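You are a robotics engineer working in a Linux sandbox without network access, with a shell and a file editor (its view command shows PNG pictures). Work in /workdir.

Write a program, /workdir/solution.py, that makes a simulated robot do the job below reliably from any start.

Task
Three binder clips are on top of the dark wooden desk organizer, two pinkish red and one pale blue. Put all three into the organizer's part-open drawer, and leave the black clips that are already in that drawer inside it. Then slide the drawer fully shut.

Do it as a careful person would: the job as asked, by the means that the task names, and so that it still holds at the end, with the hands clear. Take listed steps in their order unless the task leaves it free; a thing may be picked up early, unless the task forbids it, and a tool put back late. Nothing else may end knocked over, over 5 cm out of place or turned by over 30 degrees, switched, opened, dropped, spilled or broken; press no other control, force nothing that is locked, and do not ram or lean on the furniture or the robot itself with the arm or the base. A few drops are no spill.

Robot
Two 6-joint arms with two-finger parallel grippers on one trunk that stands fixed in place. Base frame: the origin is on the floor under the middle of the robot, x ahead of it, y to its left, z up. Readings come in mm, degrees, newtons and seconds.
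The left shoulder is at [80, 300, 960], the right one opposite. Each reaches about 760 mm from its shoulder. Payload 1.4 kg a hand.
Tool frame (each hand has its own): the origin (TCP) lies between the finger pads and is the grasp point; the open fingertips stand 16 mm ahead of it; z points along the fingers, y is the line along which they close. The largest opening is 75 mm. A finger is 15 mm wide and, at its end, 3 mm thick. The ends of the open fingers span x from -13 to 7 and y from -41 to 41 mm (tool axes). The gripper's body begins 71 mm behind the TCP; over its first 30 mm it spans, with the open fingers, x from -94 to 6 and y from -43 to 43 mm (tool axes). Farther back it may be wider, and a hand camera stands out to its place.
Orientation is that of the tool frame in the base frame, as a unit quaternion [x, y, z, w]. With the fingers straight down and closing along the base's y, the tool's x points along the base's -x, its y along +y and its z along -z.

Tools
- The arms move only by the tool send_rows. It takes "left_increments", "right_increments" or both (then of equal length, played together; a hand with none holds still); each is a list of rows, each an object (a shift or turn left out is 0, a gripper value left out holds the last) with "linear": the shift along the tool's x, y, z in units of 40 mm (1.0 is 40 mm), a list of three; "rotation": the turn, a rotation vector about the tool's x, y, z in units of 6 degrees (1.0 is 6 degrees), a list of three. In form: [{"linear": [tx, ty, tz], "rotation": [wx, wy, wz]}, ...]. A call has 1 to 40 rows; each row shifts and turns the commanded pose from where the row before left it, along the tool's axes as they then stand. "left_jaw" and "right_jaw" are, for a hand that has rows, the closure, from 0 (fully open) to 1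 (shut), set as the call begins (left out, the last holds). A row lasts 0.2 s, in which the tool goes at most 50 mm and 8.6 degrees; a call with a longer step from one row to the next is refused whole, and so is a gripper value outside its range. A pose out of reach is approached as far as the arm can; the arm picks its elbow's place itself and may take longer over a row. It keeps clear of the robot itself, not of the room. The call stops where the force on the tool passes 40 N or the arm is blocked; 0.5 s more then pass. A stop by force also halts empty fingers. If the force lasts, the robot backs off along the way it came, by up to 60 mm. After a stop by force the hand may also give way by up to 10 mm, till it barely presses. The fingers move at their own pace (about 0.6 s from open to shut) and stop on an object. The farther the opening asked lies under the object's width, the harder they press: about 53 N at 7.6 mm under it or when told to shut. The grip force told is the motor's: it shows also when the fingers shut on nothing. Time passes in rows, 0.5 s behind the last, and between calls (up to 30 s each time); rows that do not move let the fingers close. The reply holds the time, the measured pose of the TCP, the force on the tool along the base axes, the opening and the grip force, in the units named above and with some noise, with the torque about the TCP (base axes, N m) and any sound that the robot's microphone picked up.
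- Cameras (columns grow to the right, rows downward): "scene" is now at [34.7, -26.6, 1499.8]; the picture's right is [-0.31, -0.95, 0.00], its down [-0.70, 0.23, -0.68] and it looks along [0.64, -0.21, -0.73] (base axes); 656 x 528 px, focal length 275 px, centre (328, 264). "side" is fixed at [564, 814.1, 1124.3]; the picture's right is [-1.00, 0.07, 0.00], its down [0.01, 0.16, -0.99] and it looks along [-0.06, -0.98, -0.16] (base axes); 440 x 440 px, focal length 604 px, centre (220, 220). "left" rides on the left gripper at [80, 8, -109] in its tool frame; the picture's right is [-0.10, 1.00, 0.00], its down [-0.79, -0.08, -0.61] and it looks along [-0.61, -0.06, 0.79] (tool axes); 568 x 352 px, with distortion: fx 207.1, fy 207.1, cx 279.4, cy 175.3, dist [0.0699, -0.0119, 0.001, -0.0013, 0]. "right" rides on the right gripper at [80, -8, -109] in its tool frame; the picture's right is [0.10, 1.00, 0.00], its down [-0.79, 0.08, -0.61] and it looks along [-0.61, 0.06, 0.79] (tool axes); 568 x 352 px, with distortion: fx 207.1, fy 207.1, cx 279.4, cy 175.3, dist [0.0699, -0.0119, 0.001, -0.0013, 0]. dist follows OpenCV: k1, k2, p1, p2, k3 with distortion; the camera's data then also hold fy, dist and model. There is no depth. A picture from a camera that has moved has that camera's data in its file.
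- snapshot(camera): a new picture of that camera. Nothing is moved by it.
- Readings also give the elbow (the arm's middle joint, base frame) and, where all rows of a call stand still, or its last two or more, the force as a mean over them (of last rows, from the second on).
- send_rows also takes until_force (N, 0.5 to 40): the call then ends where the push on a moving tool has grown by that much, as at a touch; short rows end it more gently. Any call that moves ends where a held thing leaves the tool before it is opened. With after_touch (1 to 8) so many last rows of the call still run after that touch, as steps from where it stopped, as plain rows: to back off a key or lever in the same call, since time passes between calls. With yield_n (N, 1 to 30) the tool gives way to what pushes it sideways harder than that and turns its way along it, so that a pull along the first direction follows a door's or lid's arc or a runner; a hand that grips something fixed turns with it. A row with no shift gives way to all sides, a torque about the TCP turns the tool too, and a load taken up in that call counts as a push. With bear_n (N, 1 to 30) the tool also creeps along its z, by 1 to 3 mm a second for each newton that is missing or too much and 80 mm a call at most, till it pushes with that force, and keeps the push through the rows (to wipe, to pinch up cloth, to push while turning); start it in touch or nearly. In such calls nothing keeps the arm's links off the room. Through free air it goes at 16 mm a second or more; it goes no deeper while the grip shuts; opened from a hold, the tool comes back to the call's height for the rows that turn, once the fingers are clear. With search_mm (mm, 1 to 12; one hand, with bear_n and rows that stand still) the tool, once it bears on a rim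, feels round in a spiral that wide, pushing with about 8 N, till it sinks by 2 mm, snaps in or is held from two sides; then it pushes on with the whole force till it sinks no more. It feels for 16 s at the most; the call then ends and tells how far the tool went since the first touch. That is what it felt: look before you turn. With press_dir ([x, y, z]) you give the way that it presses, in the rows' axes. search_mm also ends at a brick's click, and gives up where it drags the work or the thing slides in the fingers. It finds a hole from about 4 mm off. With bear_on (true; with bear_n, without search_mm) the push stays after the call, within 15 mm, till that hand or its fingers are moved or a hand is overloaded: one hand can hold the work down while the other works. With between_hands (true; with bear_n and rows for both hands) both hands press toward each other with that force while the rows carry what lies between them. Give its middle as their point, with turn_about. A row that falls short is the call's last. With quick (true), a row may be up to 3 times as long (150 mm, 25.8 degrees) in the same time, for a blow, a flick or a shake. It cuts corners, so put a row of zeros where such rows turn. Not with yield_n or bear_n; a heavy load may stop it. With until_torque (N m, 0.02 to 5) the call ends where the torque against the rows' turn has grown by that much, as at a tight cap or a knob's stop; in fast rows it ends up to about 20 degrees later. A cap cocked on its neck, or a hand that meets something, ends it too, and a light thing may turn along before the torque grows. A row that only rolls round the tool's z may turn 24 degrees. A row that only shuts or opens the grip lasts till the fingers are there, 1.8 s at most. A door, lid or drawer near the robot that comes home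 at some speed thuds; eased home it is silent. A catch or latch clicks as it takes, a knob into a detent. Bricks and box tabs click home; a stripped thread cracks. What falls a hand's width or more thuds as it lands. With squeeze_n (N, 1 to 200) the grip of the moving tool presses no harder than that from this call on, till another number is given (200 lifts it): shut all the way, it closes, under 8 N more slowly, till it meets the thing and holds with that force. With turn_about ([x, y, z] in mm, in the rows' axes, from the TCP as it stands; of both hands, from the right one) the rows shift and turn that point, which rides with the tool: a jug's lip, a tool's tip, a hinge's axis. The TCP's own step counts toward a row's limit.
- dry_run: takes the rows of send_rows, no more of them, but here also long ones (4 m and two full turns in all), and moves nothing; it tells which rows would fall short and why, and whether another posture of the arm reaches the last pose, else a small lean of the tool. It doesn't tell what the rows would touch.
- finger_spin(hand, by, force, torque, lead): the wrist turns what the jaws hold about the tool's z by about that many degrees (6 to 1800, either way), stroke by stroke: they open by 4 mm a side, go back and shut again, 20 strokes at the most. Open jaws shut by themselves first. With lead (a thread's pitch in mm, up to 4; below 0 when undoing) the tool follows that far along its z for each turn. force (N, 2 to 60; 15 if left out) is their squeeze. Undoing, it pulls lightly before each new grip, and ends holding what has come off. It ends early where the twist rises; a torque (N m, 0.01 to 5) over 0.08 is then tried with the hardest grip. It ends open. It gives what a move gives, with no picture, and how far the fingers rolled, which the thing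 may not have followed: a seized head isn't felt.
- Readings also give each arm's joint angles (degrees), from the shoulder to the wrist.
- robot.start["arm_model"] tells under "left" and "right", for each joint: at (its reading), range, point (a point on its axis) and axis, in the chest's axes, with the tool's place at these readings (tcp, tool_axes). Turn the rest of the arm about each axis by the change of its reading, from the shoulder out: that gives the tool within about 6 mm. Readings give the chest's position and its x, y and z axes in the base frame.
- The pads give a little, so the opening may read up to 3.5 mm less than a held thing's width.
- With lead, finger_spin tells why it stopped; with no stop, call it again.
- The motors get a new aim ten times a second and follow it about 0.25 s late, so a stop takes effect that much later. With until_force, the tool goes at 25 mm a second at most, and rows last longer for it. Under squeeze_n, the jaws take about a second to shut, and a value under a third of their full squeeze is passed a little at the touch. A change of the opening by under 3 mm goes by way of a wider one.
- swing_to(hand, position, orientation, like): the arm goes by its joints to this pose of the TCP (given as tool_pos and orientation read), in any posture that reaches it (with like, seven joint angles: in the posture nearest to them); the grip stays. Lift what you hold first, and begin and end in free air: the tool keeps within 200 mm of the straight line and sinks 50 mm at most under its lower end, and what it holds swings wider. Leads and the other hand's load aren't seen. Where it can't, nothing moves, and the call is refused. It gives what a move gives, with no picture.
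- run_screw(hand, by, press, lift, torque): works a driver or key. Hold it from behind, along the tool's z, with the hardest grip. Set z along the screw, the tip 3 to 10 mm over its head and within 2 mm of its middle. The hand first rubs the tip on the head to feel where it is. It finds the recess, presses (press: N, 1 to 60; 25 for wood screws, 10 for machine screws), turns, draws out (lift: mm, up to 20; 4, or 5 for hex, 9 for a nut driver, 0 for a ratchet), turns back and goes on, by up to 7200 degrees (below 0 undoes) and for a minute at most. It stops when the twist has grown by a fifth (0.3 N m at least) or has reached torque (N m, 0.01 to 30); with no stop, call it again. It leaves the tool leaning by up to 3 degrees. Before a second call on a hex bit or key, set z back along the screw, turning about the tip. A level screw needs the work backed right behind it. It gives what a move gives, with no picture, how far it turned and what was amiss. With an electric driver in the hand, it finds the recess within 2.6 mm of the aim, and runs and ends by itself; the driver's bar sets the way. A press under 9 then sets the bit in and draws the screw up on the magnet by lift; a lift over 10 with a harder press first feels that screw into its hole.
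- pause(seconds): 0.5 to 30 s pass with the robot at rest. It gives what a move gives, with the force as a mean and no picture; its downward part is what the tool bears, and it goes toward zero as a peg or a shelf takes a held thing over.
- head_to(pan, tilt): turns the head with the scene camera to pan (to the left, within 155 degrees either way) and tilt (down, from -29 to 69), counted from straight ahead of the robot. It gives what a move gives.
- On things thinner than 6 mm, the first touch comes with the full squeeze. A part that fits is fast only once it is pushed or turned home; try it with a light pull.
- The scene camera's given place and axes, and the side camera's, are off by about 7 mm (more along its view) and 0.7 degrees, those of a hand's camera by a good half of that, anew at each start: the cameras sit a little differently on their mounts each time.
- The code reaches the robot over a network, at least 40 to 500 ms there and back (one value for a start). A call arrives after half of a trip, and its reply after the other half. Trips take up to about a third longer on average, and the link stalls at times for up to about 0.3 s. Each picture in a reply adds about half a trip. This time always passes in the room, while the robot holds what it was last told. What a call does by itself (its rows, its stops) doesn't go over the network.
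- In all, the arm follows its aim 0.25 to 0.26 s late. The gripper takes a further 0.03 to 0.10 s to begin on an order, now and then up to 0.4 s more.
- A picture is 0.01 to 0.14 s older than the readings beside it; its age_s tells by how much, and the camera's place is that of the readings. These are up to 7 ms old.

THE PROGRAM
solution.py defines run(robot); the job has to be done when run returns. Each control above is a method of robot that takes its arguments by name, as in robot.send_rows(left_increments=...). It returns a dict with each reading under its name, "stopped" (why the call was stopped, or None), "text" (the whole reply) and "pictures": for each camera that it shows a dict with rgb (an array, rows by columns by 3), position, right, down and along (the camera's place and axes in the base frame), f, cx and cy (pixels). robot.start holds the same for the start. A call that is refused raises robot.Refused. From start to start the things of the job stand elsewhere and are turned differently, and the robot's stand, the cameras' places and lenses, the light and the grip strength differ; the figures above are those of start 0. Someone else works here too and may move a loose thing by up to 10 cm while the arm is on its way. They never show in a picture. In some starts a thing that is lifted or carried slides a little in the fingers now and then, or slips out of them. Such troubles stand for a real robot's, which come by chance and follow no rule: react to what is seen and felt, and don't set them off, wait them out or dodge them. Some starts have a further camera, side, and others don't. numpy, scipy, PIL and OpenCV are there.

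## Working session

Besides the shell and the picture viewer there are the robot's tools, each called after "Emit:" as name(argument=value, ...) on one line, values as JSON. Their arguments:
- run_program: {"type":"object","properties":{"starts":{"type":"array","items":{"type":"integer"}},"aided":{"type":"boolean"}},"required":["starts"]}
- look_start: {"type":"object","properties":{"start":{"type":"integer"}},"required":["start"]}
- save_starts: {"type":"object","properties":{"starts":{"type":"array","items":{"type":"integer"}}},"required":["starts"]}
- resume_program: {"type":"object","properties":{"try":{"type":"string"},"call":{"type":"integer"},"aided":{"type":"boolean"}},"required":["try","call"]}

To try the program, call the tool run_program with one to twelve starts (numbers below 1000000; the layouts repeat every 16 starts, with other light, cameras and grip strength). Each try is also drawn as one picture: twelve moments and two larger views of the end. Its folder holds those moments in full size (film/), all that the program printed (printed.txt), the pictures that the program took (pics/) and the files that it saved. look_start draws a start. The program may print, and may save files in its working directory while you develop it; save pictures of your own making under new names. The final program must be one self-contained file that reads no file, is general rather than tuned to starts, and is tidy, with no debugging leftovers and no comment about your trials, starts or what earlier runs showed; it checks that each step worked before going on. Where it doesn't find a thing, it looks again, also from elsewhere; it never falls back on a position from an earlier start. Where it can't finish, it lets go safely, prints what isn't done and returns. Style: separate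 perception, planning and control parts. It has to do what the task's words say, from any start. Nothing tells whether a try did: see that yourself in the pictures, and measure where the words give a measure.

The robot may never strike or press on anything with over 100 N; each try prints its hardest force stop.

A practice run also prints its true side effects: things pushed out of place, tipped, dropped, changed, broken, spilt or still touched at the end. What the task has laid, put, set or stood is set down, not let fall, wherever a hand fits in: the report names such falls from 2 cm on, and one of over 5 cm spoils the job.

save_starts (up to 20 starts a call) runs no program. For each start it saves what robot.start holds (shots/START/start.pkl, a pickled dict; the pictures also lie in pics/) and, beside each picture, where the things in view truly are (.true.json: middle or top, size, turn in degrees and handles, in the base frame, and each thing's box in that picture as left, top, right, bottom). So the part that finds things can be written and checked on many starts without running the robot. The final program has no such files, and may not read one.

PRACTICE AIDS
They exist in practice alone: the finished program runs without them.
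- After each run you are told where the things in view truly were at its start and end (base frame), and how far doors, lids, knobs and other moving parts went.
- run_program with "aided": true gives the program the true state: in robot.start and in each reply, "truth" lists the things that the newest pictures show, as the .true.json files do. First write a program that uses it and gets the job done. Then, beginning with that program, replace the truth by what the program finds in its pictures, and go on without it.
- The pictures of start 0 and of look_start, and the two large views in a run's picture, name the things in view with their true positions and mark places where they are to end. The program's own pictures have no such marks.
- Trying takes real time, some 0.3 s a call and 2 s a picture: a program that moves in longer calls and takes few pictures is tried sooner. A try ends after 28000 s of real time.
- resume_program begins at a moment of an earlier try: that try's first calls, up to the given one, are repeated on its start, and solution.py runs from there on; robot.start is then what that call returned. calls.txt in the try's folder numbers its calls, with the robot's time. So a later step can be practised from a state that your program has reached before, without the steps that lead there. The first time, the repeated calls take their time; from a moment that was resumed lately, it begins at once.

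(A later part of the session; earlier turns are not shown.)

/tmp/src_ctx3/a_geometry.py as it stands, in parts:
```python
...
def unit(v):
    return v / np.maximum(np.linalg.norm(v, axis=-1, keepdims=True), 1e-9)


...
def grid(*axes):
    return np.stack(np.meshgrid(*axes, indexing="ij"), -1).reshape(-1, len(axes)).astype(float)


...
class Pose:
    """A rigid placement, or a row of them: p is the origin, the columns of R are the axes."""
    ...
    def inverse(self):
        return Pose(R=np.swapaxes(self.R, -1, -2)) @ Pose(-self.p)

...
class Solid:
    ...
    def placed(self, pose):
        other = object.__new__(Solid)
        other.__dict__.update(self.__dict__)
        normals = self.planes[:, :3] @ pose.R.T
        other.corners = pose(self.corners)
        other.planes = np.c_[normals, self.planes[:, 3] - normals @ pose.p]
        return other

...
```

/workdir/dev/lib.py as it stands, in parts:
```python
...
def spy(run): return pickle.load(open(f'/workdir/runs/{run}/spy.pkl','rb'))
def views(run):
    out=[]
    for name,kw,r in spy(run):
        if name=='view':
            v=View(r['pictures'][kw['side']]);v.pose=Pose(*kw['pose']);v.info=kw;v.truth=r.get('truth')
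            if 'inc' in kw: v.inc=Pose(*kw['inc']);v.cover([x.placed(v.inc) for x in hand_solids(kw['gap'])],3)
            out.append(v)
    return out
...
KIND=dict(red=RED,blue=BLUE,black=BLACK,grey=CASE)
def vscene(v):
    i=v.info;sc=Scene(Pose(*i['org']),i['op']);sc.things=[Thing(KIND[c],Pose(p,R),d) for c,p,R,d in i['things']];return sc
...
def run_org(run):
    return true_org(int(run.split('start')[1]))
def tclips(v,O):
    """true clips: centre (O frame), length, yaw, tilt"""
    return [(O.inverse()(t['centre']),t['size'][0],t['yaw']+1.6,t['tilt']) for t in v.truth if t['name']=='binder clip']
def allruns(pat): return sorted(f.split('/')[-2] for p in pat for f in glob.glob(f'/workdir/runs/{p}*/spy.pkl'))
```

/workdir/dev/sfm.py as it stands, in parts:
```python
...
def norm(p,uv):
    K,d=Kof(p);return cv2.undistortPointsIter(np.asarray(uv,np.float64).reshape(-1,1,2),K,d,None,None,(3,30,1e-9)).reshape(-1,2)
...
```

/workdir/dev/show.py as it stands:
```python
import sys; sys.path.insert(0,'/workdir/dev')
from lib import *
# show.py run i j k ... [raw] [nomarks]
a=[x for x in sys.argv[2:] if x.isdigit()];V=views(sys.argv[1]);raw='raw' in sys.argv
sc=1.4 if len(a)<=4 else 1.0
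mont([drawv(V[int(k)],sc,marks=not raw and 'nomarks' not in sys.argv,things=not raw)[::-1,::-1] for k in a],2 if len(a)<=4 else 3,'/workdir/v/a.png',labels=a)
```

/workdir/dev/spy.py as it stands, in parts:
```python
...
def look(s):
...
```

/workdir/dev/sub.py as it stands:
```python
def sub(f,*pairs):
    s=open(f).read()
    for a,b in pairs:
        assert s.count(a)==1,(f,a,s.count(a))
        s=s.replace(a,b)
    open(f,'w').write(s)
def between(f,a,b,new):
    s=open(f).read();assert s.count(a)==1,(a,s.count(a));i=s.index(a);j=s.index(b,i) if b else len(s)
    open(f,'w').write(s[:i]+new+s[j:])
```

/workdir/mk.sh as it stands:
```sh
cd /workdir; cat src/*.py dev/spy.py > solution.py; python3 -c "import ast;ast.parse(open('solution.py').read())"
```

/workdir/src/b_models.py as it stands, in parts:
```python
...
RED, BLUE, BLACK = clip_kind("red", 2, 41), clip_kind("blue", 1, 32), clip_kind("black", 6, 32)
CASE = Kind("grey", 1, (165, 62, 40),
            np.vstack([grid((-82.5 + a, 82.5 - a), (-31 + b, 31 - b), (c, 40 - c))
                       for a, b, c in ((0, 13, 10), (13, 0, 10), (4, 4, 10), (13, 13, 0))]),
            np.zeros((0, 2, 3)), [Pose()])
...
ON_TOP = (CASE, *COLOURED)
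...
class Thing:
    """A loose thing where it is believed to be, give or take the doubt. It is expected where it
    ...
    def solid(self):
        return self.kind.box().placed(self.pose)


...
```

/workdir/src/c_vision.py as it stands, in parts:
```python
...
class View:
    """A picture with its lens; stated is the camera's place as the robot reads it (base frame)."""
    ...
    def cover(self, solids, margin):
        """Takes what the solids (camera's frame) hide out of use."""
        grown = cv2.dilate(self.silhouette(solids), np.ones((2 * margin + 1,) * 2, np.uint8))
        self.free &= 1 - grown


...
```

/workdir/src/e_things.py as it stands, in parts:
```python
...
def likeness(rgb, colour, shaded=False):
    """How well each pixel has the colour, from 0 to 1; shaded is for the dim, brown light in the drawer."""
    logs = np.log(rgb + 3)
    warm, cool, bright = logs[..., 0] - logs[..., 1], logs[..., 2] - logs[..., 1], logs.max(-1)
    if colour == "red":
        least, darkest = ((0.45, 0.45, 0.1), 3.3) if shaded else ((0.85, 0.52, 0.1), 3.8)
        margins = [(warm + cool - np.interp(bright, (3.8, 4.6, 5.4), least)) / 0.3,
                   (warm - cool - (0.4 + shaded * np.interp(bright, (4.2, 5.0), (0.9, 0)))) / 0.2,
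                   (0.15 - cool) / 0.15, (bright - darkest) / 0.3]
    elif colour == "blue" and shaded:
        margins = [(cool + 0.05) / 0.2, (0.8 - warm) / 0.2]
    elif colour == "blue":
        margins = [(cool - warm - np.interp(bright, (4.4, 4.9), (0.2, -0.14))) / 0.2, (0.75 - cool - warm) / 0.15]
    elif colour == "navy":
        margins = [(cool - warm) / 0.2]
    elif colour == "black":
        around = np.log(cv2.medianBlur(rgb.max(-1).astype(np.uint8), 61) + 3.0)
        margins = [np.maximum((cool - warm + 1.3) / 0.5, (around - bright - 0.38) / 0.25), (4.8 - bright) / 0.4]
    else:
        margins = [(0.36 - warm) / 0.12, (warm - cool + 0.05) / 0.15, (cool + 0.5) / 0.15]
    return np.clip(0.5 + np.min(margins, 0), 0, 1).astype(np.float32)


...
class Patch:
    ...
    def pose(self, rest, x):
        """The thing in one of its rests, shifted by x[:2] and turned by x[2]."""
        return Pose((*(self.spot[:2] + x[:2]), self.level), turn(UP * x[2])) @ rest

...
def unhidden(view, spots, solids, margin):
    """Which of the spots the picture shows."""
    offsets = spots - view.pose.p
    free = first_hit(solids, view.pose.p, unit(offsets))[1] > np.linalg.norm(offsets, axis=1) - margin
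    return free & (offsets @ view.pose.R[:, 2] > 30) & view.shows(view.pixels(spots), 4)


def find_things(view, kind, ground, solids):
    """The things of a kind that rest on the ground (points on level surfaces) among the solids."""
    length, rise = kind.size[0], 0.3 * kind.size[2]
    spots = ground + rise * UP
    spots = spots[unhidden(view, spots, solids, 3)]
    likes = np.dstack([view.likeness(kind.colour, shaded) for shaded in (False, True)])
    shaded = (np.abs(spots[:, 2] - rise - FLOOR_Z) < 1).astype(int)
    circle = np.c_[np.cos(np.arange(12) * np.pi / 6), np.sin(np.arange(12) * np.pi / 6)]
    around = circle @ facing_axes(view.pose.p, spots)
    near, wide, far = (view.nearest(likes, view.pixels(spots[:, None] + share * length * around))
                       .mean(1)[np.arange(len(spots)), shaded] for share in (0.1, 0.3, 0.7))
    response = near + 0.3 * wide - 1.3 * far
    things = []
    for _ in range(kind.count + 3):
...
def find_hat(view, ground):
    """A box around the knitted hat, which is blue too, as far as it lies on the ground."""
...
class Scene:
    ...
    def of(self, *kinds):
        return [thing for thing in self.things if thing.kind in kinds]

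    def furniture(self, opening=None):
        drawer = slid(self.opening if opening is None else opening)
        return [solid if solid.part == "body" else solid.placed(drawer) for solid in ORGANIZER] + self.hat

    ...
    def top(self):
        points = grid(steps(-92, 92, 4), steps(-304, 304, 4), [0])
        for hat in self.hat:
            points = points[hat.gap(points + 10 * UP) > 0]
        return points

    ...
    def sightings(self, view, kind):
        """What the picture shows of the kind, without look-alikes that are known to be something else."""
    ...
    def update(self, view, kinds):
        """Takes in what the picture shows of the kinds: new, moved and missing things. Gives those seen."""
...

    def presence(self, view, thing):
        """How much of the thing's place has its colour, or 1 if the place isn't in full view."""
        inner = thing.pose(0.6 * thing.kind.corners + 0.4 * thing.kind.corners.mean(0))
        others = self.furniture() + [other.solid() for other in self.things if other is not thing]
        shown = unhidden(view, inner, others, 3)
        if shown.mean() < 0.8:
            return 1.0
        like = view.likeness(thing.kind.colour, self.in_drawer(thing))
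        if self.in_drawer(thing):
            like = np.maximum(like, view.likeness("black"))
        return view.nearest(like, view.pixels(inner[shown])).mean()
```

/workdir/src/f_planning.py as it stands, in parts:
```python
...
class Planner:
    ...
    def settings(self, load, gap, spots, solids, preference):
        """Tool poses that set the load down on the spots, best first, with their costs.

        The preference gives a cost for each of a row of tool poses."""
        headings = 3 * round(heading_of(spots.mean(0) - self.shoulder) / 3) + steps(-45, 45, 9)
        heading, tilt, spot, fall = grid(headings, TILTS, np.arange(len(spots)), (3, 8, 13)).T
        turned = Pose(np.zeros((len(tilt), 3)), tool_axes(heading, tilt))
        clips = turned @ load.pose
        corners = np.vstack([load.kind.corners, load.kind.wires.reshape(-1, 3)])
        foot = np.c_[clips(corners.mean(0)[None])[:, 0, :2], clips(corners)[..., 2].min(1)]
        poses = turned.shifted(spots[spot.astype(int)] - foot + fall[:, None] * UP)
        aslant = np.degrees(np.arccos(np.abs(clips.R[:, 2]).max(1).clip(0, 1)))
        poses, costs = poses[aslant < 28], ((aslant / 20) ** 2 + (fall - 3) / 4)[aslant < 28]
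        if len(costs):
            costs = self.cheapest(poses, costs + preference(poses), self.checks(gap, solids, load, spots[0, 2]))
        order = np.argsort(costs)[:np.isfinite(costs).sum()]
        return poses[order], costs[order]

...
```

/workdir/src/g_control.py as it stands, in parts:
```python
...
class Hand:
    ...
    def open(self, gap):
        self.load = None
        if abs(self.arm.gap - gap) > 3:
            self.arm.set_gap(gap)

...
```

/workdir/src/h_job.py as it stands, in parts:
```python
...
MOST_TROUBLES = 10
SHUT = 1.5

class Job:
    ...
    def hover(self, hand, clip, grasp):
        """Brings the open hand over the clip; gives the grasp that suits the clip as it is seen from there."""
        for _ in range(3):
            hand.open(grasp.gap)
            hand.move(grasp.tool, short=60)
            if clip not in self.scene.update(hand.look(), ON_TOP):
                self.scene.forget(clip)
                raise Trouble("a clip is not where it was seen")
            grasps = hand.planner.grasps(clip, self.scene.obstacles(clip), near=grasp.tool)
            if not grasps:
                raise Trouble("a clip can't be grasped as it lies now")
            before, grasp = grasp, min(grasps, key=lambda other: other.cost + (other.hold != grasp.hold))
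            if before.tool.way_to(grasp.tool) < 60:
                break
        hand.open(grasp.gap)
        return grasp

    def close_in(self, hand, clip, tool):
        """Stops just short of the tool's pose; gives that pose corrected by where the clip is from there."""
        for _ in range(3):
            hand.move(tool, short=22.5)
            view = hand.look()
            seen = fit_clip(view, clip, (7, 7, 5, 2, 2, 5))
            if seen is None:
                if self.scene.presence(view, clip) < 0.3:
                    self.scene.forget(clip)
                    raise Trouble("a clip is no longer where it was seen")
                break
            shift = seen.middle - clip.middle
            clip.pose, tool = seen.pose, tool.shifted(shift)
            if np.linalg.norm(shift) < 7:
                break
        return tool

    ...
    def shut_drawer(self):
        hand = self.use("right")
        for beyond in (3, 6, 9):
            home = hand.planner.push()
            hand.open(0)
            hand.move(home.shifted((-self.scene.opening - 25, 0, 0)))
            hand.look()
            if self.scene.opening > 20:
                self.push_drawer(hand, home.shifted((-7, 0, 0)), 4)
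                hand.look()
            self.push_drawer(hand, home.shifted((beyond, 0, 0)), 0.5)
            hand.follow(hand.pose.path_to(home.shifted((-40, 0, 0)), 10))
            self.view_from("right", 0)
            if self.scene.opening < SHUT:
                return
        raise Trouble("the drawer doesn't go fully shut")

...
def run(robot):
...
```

```bash
cd /workdir; grep -v "^   go\|^  open" runs/012_start46/trace.txt | cut -c1-200 | sed -n 7,200p | head -75
```

```text
V2 left [-190.2  178.5  139.5] h1 t17 sup 0.82/255 op 80.3 corr [ -7.7   5.1 -20.6] 
     | red[-58  41   0] y6 d2.5, red[-54 242   0] y83 d4.0, blu[-75 151   0] y75 d2.0
SCENE gre[ -48 -107    0] y90 d5.5, red[-58  41   0] y6 d2.5, red[-54 242   0] y83 d4.0, red[-52 232   0] y11 d9.3, blu[-75 151   0] y75 d2.0, bla[ -72 -120  -74] y133 d2.8, bla[ -92 -182  -74] y173 d
PLAN right red[-58  41   0] y6 d2.5 (1, 19.0, 32, 10, 0.8) [-68.2  38.5  34. ] h11 t63 3.5 -> [-117.2 -234.3  -29.4] h3 t45 5.2 14s
V3 right [-69.   40.5  90.4] h12 t63 sup 0.81/57 op 80.3 corr [-2.2  1.5 -7.4] 
     | red[-53 250   0] y84 d4.4, red[-58  41   0] y6 d2.5, blu[-74 159   0] y74 d2.2
V4 right [-69.   33.5  55.6] h12 t62 sup 0.75/136 op 80.3 corr [-0.2 -3.3 -0.1] 
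  close_in shift [ 6.1 -0.6  1. ]
  GRIP gap 17.5 [-63.6  37.5  30.8] h11 t62
  setting [-115.9 -227.5  -32.9] h3 t45 clear 7.4 fall 3.0
V5 right [-140.2 -224.1   34.3] h3 t45 sup 0.56/216 op 80.2 corr [-0.1  3.5 -5.6] load [-0.2  0.5 -0.3]
     | bla[ -71 -120  -74] y133 d2.8
  setting [-116.3 -228.1  -32.3] h3 t45 clear 7.7 fall 3.0
V6 right [-126.4 -229.5   -4.2] h3 t45 sup 0.51/259 op 80.2 corr [ 0.3  1.5 -1.4] load [-3.  -1.1 -1. ]
  setting [-114.  -226.9  -34.8] h3 t45 clear 6.6 fall 3.0
V7 right [-153.7 -229.8   52.3] h3 t45 sup 0.61/205 op 80.3 corr [ 0.4 -2.8 -0.1] 
     | 
SCENE gre[ -48 -107    0] y90 d5.5, red[-53 250   0] y84 d4.4, red[-52 232   0] y11 d9.3, blu[-74 159   0] y74 d2.2, bla[ -72 -120  -74] y133 d2.8, bla[ -92 -182  -74] y173 d2.1, bla[ -69 -244  -74] y
PLAN left blu[-74 159   0] y74 d2.2 (0, 16.0, 32, 10, 0.8) [-81.8 161.5  38.5] h-16 t35 0.8 -> [-118.1  -98.7  -27.7] h-12 t45 5.8 7s
V8 left [-78.3 164.6  98.1] h-16 t35 sup 0.64/163 op 80.3 corr [ 1.6  3.7 -0.7] 
     | red[-53 241   0] y82 d1.6, blu[-75 151   0] y75 d1.6
V9 left [-80.5 152.3  56.3] h-16 t35 sup 0.88/244 op 80.4 corr [ 2.   0.3 -0.8] 
  close_in shift [ 2.9 -0.8 -2.3]
  GRIP gap 30.8 [-81.4 151.7  32.5] h-15 t35
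  setting [-123.3 -100.4  -26.6] h-3 t45 clear 6.4 fall 13.0
V10 left [-132.1  -99.3   45.9] h-3 t45 sup 0.68/228 op 80.6 corr [ 2.6  0.6 -2.9] load [ 0.1 -0.4 -0.8]
     | bla[ -72 -120  -74] y130 d2.9, bla[ -69 -244  -74] y32 d3.0
  setting [-122.8 -100.   -27.3] h-3 t45 clear 6.2 fall 13.0
V11 left [-129.4 -100.9    7.2] h-3 t45 sup 0.58/315 op 80.4 corr [-0.4 -0.1  1.6] load [-0.6  0.   1.1]
V12 left [-134.9  -96.    58.4] h-3 t45 sup 0.66/205 op 80.8 corr [ 1.4  1.7 -2. ] 
     | 
SCENE gre[ -48 -107    0] y90 d5.5, red[-53 241   0] y82 d1.6, red[-52 232   0] y11 d9.3, bla[ -72 -120  -74] y130 d2.9, bla[ -93 -182  -74] y173 d2.1, bla[ -69 -244  -74] y32 d3.0, bla[-90 -59 -74] y
PLAN left red[-53 241   0] y82 d1.6 (0, 16.0, 32, 10, 0.8) [-61.3 242.2  38.1] h-8 t37 0.9 -> [-127.5  -51.6  -32.1] h-3 t35 5.3 10s
V13 left [-64.3 240.2  90. ] h-7 t36 sup 0.82/130 op 80.8 corr [-0.3 -2.1 -1. ] 
     | red[-30 180   0] y82 d2.2
  TROUBLE in stow_clips a clip is not where it was seen
V14 left [-75.7 242.8 152.8] h-7 t37 sup 0.65/69 op 80.8 corr [-2.4  0.3  0.2] 
     | red[-30 180   0] y82 d2.2
  freed
SCENE gre[ -48 -107    0] y90 d5.5, bla[ -72 -120  -74] y130 d2.9, bla[ -93 -182  -74] y173 d2.1, bla[ -69 -244  -74] y32 d3.0, bla[-90 -59 -74] y92 d2.5, red[-112 -226  -74] y4 d3.0, blu[-108  -99  -
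PLAN left red[-30 180   0] y82 d2.2 (0, 16.0, 32, 10, 0.8) [-39.3 180.9  37.3] h-8 t42 1.0 -> [-126.6  -51.6  -31.4] h-3 t35 4.9 7s
V15 left [-39.6 181.5  86. ] h-8 t41 sup 0.70/70 op 80.8 corr [ 0.9  1.2 -0.3] 
     | 
  TROUBLE in stow_clips a clip is not where it was seen
V16 left [-48.8 183.6 146. ] h-8 t42 sup 0.62/61 op 80.8 corr [-0.9 -0.4 -1.5] 
     | red[-38 182  11]LYING y83 d8.0
  freed
SCENE gre[ -48 -107    0] y90 d5.5, bla[ -72 -120  -74] y130 d2.9, bla[ -93 -182  -74] y173 d2.1, bla[ -69 -244  -74] y32 d3.0, bla[-90 -59 -74] y92 d2.5, red[-112 -226  -74] y4 d3.0, blu[-108  -99  -
PLAN left red[-38 182  11]LYING y83 d8.0 (0, 41, 7, 9, 0.0) [-39.8 182.6  19.6] h-7 t40 4.7 -> [-87.5  35.   21.1] h24 t60 17.4 5s
V17 left [-39.8 182.   73.1] h-7 t39 sup 0.79/82 op 80.8 corr [ 0.4  0.1 -1. ] 
     | red[-30 181   0] y84 d3.7
V18 left [-39.4 181.6  58.6] h-6 t42 sup 0.89/90 op 80.8 corr [0.4 0.4 0.6] 
  close_in shift [ 1.9 -1.1 -1.2]
  GRIP gap 15.8 [-37.7 179.7  34.9] h-6 t42
  setting [-76.1  55.   38.6] h24 t55 clear 14.0 fall 3.0
V19 left [-76.4  53.9 113. ] h24 t55 sup 0.65/78 op 80.8 corr [ 0.5 -1.3 -1.2] load [ 1.6 -0.2 -2. ]
     | 
  setting [-74.5  55.9  38.4] h24 t55 clear 14.0 fall 3.0
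V20 left [-74.3  56.8  66.9] h24 t55 sup 0.77/135 op 80.8 corr [-0.5 -0.5  0.5] load [ 0.1  0.  -0.1]
V21 left [-74.6  56.1 126.6] h24 t55 sup 0.73/74 op 80.8 corr [ 0.5 -0.4  0.8] 
     | 
SCENE gre[ -48 -107    0] y90 d5.5, bla[ -72 -120  -74] y130 d2.9, bla[ -93 -182  -74] y173 d2.1, bla[ -69 -244  -74] y32 d3.0, bla[-90 -59 -74] y92 d2.5, red[-112 -226  -74] y4 d3.0, blu[-108  -99  -
PLAN left red[-64  60   0] y114 d3.0 (0, 16.0, 32, 10, 0.8) [-72.9  56.8  36.1] h19 t50 1.7 -> [-122.7  -51.6  -26.9] h-3 t40 5.8 8s
V22 left [-73.5  55.7  91.7] h19 t50 sup 0.73/98 op 80.8 corr [ 0.1 -1.2 -0.2] 
     | red[-60  62   0] y116 d1.6
V23 left [-69.5  59.9  62.4] h21 t50 sup 0.85/162 op 80.8 corr [0.5 2.1 0.4] 
  close_in shift [ 2.4  2.2 -1.2]
  GRIP gap 15.7 [-68.5  62.6  30.9] h22 t50
  setting [-124.4  -51.6  -30.7] h-3 t40 clear 6.0 fall 8.0
V24 left [-135.8  -48.4   45.2] h-2 t40 sup 0.76/304 op 80.8 corr [ 0.5 -0.4  0.4] load [-0.9 -0.3 -0.1]
     | bla[ -72 -120  -74] y128 d2.9, bla[ -69 -244  -74] y32 d3.0, bla[ -93 -182  -74] y173 d2.1, bla[-90 -59 -74] y92 d2.5
  setting [-125.8  -51.4  -25.3] h-3 t40 clear 8.5 fall 13.0
V25 left [-131.5  -51.1    7.1] h-3 t40 sup 0.68/369 op 80.6 corr [-0.7 -0.6  1. ] load [-0.3  0.1  0.6]
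V26 left [-125.2  -51.1   61.3] h-3 t40 sup 0.76/234 op 80.6 corr [ 0.3 -0.5 -0.4] 
     | red[-112 -226  -74] y4 d3.0, blu[-94 -93 -74] y90 d2.4
```

```bash
cd /workdir && grep -B14 -A12 "STOPPED" runs/012_start40/trace.txt | cut -c1-220; for s in 36 37 46 39 40 33; do echo $s; grep -A30 STOWED runs/012_start$s/trace.txt | grep "go\|SOUND\|^V" | sed -n '3,5p;7p;' | cut -c1-100; done
```

```text
   go 12 [-156.7 -115.2   53.6] h-0 t50 err [-1.7  0.1 -3.9] gap 29.3
V14 right [-156.1 -116.9   54.4] h0 t50 sup 0.66/259 op 79.9 corr [ 0.6 -1.7  0.8] 
     | 
SCENE gre[ -48 -107    0] y91 d5.1, blu[ 9 93  0] y106 d2.4, bla[ -71 -240  -74] y31 d3.1, bla[ -70 -120  -74] y134 d2.6, bla[-90 -58 -74] y94 d2.9, bla[ -92 -181  -74] y171 d2.4, bla[ -58 -272  -74] y-2 d3.9, red[-108 -
PLAN right blu[ 9 93  0] y106 d2.4 (0, 16.0, 32, 10, 0.8) [-0.3 89.2 34.4] h21 t60 3.1 -> [-126.6  -73.   -31. ] h0 t35 6.9 13s
  open 60 -> 60.5 [-155.5 -116.8   55.4] h-0 t50
   go 18 [-1.6 90.  94. ] h21 t60 err [-1.3  0.8 -0.4] gap 60.5
V15 right [-1.2 88.4 93.2] h21 t60 sup 0.70/73 op 79.9 corr [ 0.4 -1.5 -0.8] 
     | blu[ 8 93  0] y107 d1.5
  open 60 -> 60.5 [-1.2 88.4 93.2] h21 t60
   go 8 [-0.3 88.7 57.6] h22 t60 err [ 0.7 -1.   0.7] gap 60.5
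V16 right [-0.9 90.6 57.9] h22 t60 sup 0.74/73 op 79.9 corr [-0.6  1.8  0.2] 
  close_in shift [ 3.   1.3 -0.4]
   go 7 [ 1.9 90.8 34.5] h22 t60 err [-0.1 -0.2  0.5] gap 60.5
STOPPED stopped in row 1 (right hand): the held thing left the tool; the commanded pose is now the measured one
  TROUBLE in grip the right arm was stopped: stopped in row 1 (right hand): the held thing left the tool; the commanded pose is now the measured one
  TROUBLE in stow_clips the right arm was stopped: stopped in row 1 (right hand): the held thing left the tool; the commanded pose is now the measured one
  open 30 -> 30.3 [ 1.6 92.  31.3] h22 t60
   go 9 [ 1.3 91.1 84.8] h22 t60 err [-0.4 -0.9 -6.5] gap 30.3
V17 right [ 0.8 91.1 83.3] h22 t60 sup 0.74/77 op 79.9 corr [-0.4 -0.  -1.5] 
     | blu[ 7 94  0] y114 d1.6
  freed
SCENE gre[ -48 -107    0] y91 d5.1, bla[ -71 -240  -74] y31 d3.1, bla[ -70 -120  -74] y134 d2.6, bla[-90 -58 -74] y94 d2.9, bla[ -92 -181  -74] y171 d2.4, bla[ -58 -272  -74] y-2 d3.9, red[-108 -228  -74] y90 d3.0, red[-
PLAN right blu[ 7 94  0] y114 d1.6 (0, 16.0, 32, 10, 0.8) [-2.2 90.  34.4] h24 t60 2.8 -> [-126.6  -73.   -31. ] h0 t35 6.7 10s
  open 60 -> 60.1 [ 1.  91.4 85.3] h22 t60
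   go 5 [-1.1 90.5 93.1] h24 t60 err [ 1.1  0.5 -1.3] gap 60.1
V18 right [-1.1 90.8 93.4] h24 t60 sup 0.73/71 op 79.9 corr [-0.   0.3  0.2] 
36
   go 25 [-116.3 -190.3  -52.9] h-1 t59 err [-2.4 -2.3 -2.9] gap 0.0
V26 right [-118.5 -189.2  -52.1] h-0 t59 sup 0.85/256 op 13.9 corr [-2.2  1.1  0.9] 
SOUND .0]] head pan, tilt: [0.0, 48.0] heard: thud
   go 4 [-145.8 -190.1  -51.2] h-0 t60 err [ 1.  -2.1 -1.1] gap 0.0
37
   go 24 [-116.6 -106.   -54. ] h0 t59 err [-2.7  2.  -4. ] gap 0.0
V31 right [-120. -104.  -54.] h-0 t59 sup 0.77/326 op 15.1 corr [-3.4  2.1  0.1] 
   go 35 [-108.3 -107.3  -54.6] h0 t59 err [-4.4  0.7 -4.5] gap 0.0
   go 17 [-235.8 -148.7  150.6] h0 t20 err [-0.8  1.3  0.6] gap 0.0
46
   go 25 [-117.7 -188.2  -51.9] h0 t59 err [-3.9 -0.2 -1.8] gap 0.0
V30 right [-121.4 -185.8  -53.7] h0 t59 sup 0.84/250 op 16.7 corr [-3.6  2.4 -1.8] 
   go 37 [-110.1 -186.4  -56.1] h0 t59 err [-6.3  1.6 -6.1] gap 0.0
   go 17 [-234.7 -149.9  150.8] h0 t20 err [0.3 0.1 0.8] gap 0.0
39
   go 25 [-117.1 -109.8  -52.3] h0 t59 err [-3.3 -1.8 -2.3] gap 0.0
V26 right [-117.2 -106.4  -53.1] h1 t60 sup 0.76/310 op 9.5 corr [-0.1  3.4 -0.7] 
   go 28 [-106.3 -107.4  -53.8] h1 t59 err [-2.5  0.6 -3.8] gap 0.0
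   go 17 [-234.4 -151.4  153.3] h1 t21 err [ 0.6 -1.4  3.3] gap 0.0
40
   go 25 [-117.  -118.7  -53.6] h0 t59 err [-3.1 -0.7 -3.6] gap 0.6
V26 right [-116.6 -115.5  -54.2] h0 t59 sup 0.75/303 op 9.1 corr [ 0.4  3.2 -0.6] 
   go 28 [-106.2 -117.2  -53.9] h0 t59 err [-2.4  0.8 -3.8] gap 0.6
   go 16 [-233.8 -151.   152.1] h-1 t20 err [ 1.2 -1.   2.1] gap 0.6
33
   go 24 [-119.5 -116.5  -54.2] h0 t59 err [-5.6  1.5 -4.1] gap 0.1
V27 right [-122.8 -114.3  -54.3] h0 t59 sup 0.83/299 op 19.1 corr [-3.3  2.1 -0.1] 
   go 40 [-110.6 -117.8  -55.7] h0 t58 err [-6.7  0.2 -5.6] gap 0.1
   go 16 [-237.5 -150.7  149.4] h0 t20 err [-2.5 -0.7 -0.6] gap 0.1
```

```bash
cd /workdir && for s in 36 37 46 39 40 33; do grep "^V" runs/012_start$s/trace.txt | tail -1 | cut -c1-80; done; python3 dev/show.py 012_start46 13 15 16 17 26 27 raw
```

```text
V27 right [-235.1 -150.1  150.5] h0 t20 sup 0.86/266 op -0.3 corr [-0.1 -1.4 -0.
V32 right [-236.6 -148.1  149.8] h1 t21 sup 0.86/264 op -0.4 corr [-0.8  0.6 -0.
V33 right [-237.2 -147.8  150.4] h0 t20 sup 0.86/266 op 0.4 corr [ 1.  -0.9 -1.2
V27 right [-234.6 -151.5  153.2] h1 t21 sup 0.86/268 op 0.8 corr [-0.2 -0.1 -0.1
V27 right [-233.8 -151.2  151.5] h-1 t20 sup 0.87/267 op -0.0 corr [-0.  -0.2 -0
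V30 right [-236.9 -150.1  149.9] h1 t20 sup 0.88/266 op -0.3 corr [ 0.8 -1.1 -0.
```

View /workdir/v/a.png

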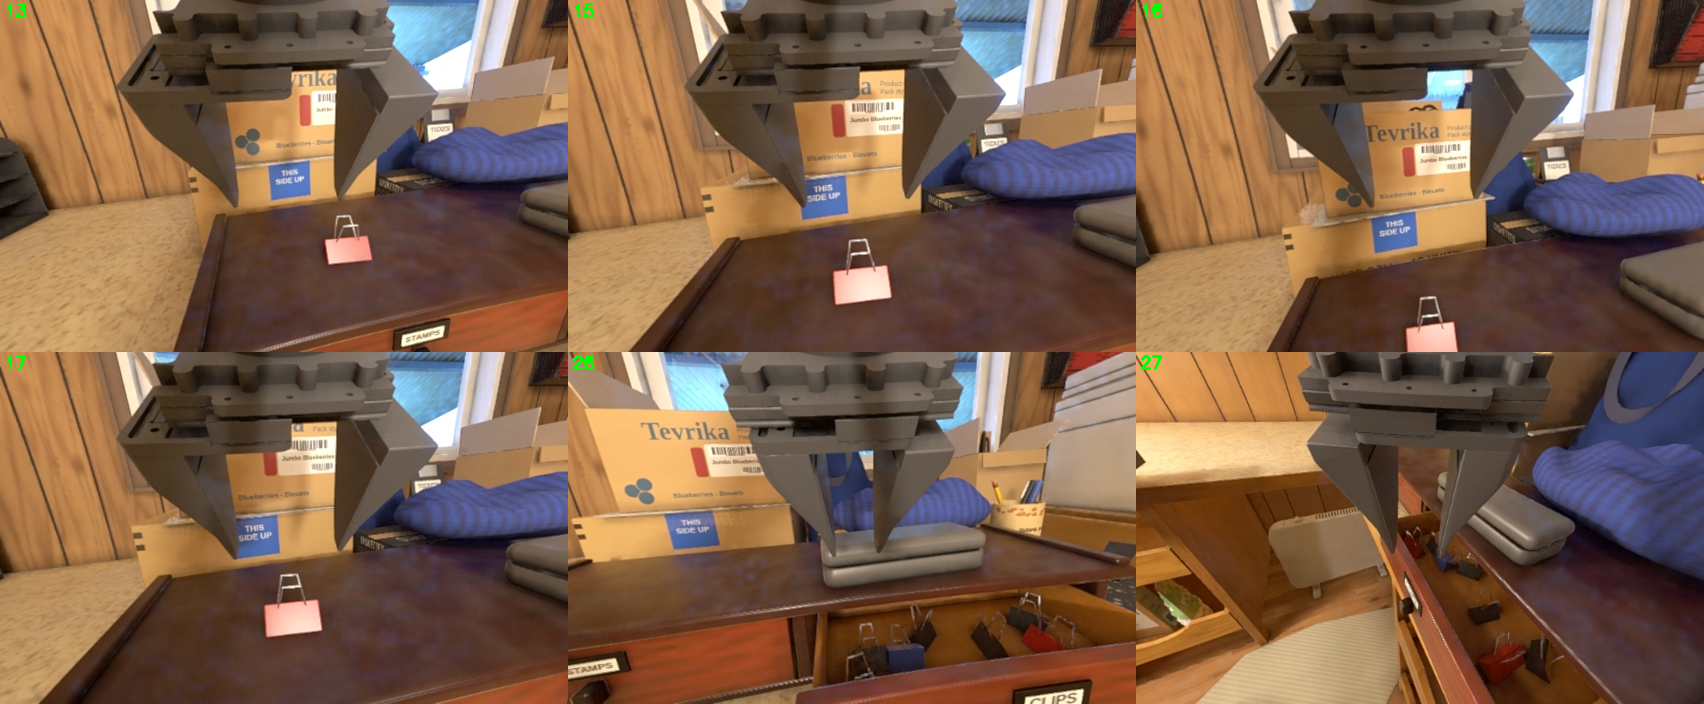

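```bash
cd /workdir && python3 - <<'E'
exec(open('dev/sub.py').read())
between('src/e_things.py','    if colour == "red":','    elif colour == "blue" and shaded','''    if colour == "red":
        levels = (3.8, 4.2, 4.6, 5.0, 5.2, 5.5)
        rosy = (0.45, 0.45, 0.45, 0.27, 0.19, 0.0) if shaded else (0.85, 0.68, 0.52, 0.31, 0.2, 0.0)
        deep = (1.3, 1.3, 0.85, 0.4, 0.4, 0.05) if shaded else (0.4, 0.4, 0.4, 0.4, 0.4, 0.05)
        margins = [(warm + cool - np.interp(bright, levels, rosy)) / np.interp(bright, (5.2, 5.5), (0.3, 0.15)),
                   (warm - cool - np.interp(bright, levels, deep)) / 0.2,
                   (0.15 - cool) / 0.15, (bright - (3.3 if shaded else 3.8)) / 0.3]
''')
sub('src/h_job.py',('for beyond in (3, 6, 9):','for beyond in (10, 14, 18):'),('SHUT = 1.5','SHUT = 1.0'),
('''            if clip not in self.scene.update(hand.look(), ON_TOP):
''','''            view = hand.look()
            if clip not in self.scene.update(view, ON_TOP) and not 0.6 < self.scene.presence(view, clip, hidden=0):
'''))
sub('src/e_things.py',('''    def presence(self, view, thing):
        """How much of the thing's place has its colour, or 1 if the place isn't in full view."""''','''    def presence(self, view, thing, hidden=1.0):
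        """How much of the thing's place has its colour; hidden stands in if the place isn't in full view."""'''),('            return 1.0\n','            return hidden\n'))
sub('src/h_job.py',('not 0.6 < self.scene.presence(view, clip, hidden=0)','self.scene.presence(view, clip, hidden=0) < 0.6'))
sub('src/f_planning.py',('(3, 8, 13)','(3, 7, 11)'),('(fall - 3) / 4','(fall - 3) / 3'))
E
cat > dev/det.py <<'E'
import sys; sys.path.insert(0,'/workdir/dev')
from lib import *
from multiprocessing import Pool
# detection of coloured clips in the logged views against the truth: false (F) and missed (M)
B0=[(-10,-180.6),(-10,-60.5),(10,-120),(11,-240)]
def hat_of(run,sc):
    hv=[View(r['pictures']['scene']) for nm,kw,r in spy(run) if nm=='snapshot' and kw['camera']=='scene'][0];hv.pose=sc.organizer.inverse()@hv.stated;return find_hat(hv,sc.top())
def one(run):
    O=run_org(run);out=[];n=0;V=views(run);hat=hat_of(run,vscene(V[0]))
    for k,v in enumerate(V):
        sc=vscene(v);sc.untouched=False;sc.hat=hat;sc.things=sc.of(CASE)+[Thing(BLACK,Pose((x-sc.opening,y,-74))) for x,y in B0]
        if sc.opening<50: continue
        if v.info['load']: c,p,R=v.info['load'];v.cover([Thing(KIND[c],Pose(p,R)).solid().placed(v.inc)],3)
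        T=[t for t in tclips(v,O) if min(np.hypot(t[0][0]+sc.opening-x,t[0][1]-y) for x,y in B0)>8 or t[0][2]>-30]
        for kind in (RED,BLUE):
            F=sc.sightings(v,kind);mine=[t[0] for t in T if (t[1]>36)==(kind is RED)]
            for f in F:
                c=f.pose((0,0,18));n+=1
                if min([np.linalg.norm(c-p) for p in mine],default=99)>20: out.append('%d%s F%s%s d%.0f'%(k,v.info['side'][0],kind.colour[0],c.round().astype(int),f.doubt))
            for p in mine:
                if 5<p[2]<22 and np.linalg.norm(p-v.pose.p)<230 and v.pose.p[2]>70 and unhidden(v,p+grid((-14,14),(-14,14),(-17,0)),sc.furniture()+[c.solid() for c in sc.of(CASE)],3).all() and min([np.linalg.norm(f.pose((0,0,18))-p) for f in F],default=99)>20: out.append('%d%s M%s%s'%(k,v.info['side'][0],kind.colour[0],p.round().astype(int)))
    return '%s n%d '%(run[4:],n)+'; '.join(out)
if __name__=='__main__':
    for o in Pool(2).map(one,allruns(sys.argv[1:])): print(o)
E
OMP_NUM_THREADS=1 python3 dev/det.py 010 011_start21 011_start23 011_start26 012 | cut -c1-500; sh mk.sh
```

```text
start0 n29 
start21 n23 
start23 n25 14l Fr[ 11 138  18] d4
start26 n31 
start33 n33 
start36 n21 
start37 n37 
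start39 n30 
start40 n30 9r Fr[-55 180  18] d5; 10r Fr[-56 172  18] d8
start46 n30 <string>:847: RuntimeWarning: invalid value encountered in cast
```

```bash
cd /workdir && cat src/*.py | sed -n '843,848p'; grep -l Warning runs/012*/printed.txt; python3 dev/show.py 012_start40 9 10 raw
```

```text
    def masks(self, pose):
        """The thing's silhouette, and the same with a rim around it."""
        fine = np.zeros(3 * np.array(self.like.shape), np.uint8)
        hull = cv2.convexHull(np.rint((3 * self.flat(pose(self.kind.corners)) + 1) * 8).astype(np.int32))
        cv2.fillConvexPoly(fine, hull, 255, shift=3)
```

View /workdir/v/a.png

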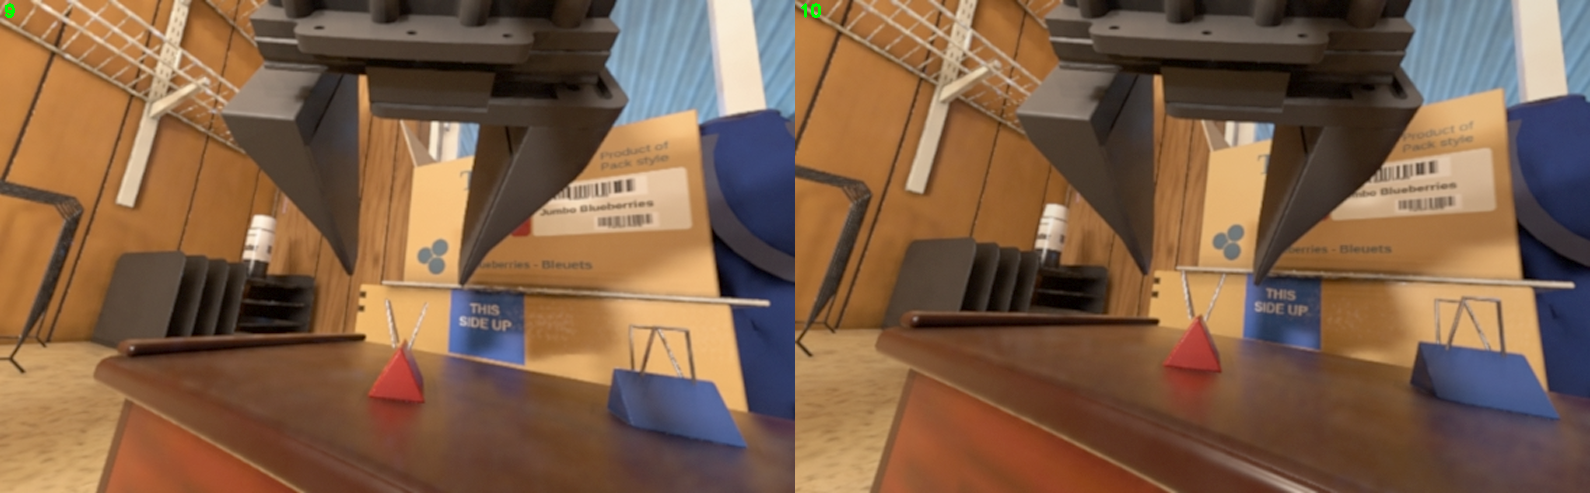

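```bash
cd /workdir && grep -B3 -A9 "^V9" runs/012_start40/trace.txt | cut -c1-200; python3 - <<'E'
exec(open('dev/sub.py').read())
sub('src/e_things.py',('''    spots = spots[unhidden(view, spots, solids, 3)]
''','''    spots = spots[unhidden(view, spots, solids, 3) & (unit(view.pose.p - spots)[:, 2] > 0.1)]
'''))
E
sh mk.sh; grep -h "close_in\|GRIP" runs/012*/trace.txt | paste - - | cut -c1-90
```

```text
     | red[-36 187   0] y28 d1.8
  open 50 -> 49.8 [-43.6 181.7  93.6] h28 t65
   go 8 [-46.1 183.1  57.9] h29 t65 err [-1.2  1.   1.9] gap 49.8
V9 right [-47.3 184.7  58.4] h29 t65 sup 0.72/108 op 80.3 corr [-1.1  1.6  0.5] 
   go 6 [-37.5 186.9  46.5] h28 t65 err [ 0.8 -2.9 -7.5] gap 49.8
V10 right [-36.9 184.1  46.3] h28 t65 sup 0.58/118 op 80.3 corr [ 0.6 -2.7 -0.2] 
   go 7 [-41.  182.5  49. ] h28 t65 err [-1.2 -0.1 -5.2] gap 49.8
V11 right [-41.5 182.   47.2] h28 t64 sup 0.61/116 op 80.3 corr [-0.5 -0.5 -1.7] 
  close_in shift [ 4.4 -0.7 -1.8]
   go 6 [-39.9 182.1  32.5] h28 t65 err [0.7 0.6 0.7] gap 49.8
  GRIP gap 17.2 [-39.7 182.5  32. ] h29 t65
  setting [-116.1 -136.   -28.2] h0 t45 clear 8.9 fall 3.0
   go 35 [-127.5 -136.2   46.9] h-0 t45 err [-0.1 -0.2  0.1] gap 17.2
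  close_in shift [ 0.   3.3 -0.1]	  GRIP gap 16.1 [-78.1 116.4  32.6] h68 t55
  close_in shift [-0.  -4.8 -3.7]	  GRIP gap 15.7 [ -6.3 263.9  26.7] h-39 t44
  close_in shift [ 1.9  0.5 -0.4]	  GRIP gap 17.5 [-68.3  58.1  27.7] h25 t43
  close_in shift [0.1 0.5 0.3]	  GRIP gap 17.3 [-25.7  19.1  32.4] h41 t47
  close_in shift [ 1.7  2.  -0.9]	  GRIP gap 15.6 [-85.8  96.   30.2] h37 t58
  close_in shift [-0.8  0.3  0. ]	  GRIP gap 40.0 [-20.   88.5  31.1] h-14 t57
  close_in shift [ 1.3 -0.3  0. ]	  GRIP gap 17.4 [-66.5  51.   25.1] h31 t55
  close_in shift [ 3.3 -5.6 -0.7]	  GRIP gap 12.4 [ 26.4 246.7  31.9] h-41 t65
  close_in shift [ 4.8 -4.6  1.6]	  GRIP gap 17.3 [ -4.3 207.8  30.1] h6 t50
  close_in shift [ 1.4  0.4 -0.6]	  GRIP gap 17.5 [-73.8  30.1  24.5] h9 t40
  close_in shift [ 3.1  2.1 -1.6]	  GRIP gap 12.3 [-81.2 105.5  33.1] h1 t50
  close_in shift [ 2.3  2.8 -0.4]	  GRIP gap 17.3 [ 58.  165.1  35.1] h-20 t58
  close_in shift [ 0.6 -0.6  0.2]	  GRIP gap 17.3 [-74.   44.8  29.4] h19 t40
  close_in shift [4.2 2.5 0.6]	  GRIP gap 12.3 [-83.9 229.   33.7] h28 t63
  close_in shift [ 0.3 -0.3  0.9]	  GRIP gap 17.4 [-52.8  87.4  31.1] h32 t45
  close_in shift [6.6 0.1 0.4]	  GRIP gap 16.4 [ 21.5 136.9  32.2] h8 t60
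  close_in shift [ 1.1  0.1 -0.4]	  GRIP gap 17.7 [-69.   28.4  31.6] h39 t35
  close_in shift [ 1.7  2.  -0.9]	  GRIP gap 15.7 [-81.2 105.7  32. ] h5 t50
  close_in shift [ 4.4 -0.7 -1.8]	  GRIP gap 17.2 [-39.7 182.5  32. ] h29 t65
  close_in shift [ 3.   1.3 -0.4]	  close_in shift [ 1.3  4.8 -0.1]
  GRIP gap 12.2 [-1.7 93.8 33.8] h24 t60	  close_in shift [ 6.1 -0.6  1. ]
  GRIP gap 17.5 [-63.6  37.5  30.8] h11 t62	  close_in shift [ 2.9 -0.8 -2.3]
  GRIP gap 30.8 [-81.4 151.7  32.5] h-15 t35	  close_in shift [ 1.9 -1.1 -1.2]
  GRIP gap 15.8 [-37.7 179.7  34.9] h-6 t42	  close_in shift [ 2.4  2.2 -1.2]
  GRIP gap 15.7 [-68.5  62.6  30.9] h22 t50	
```

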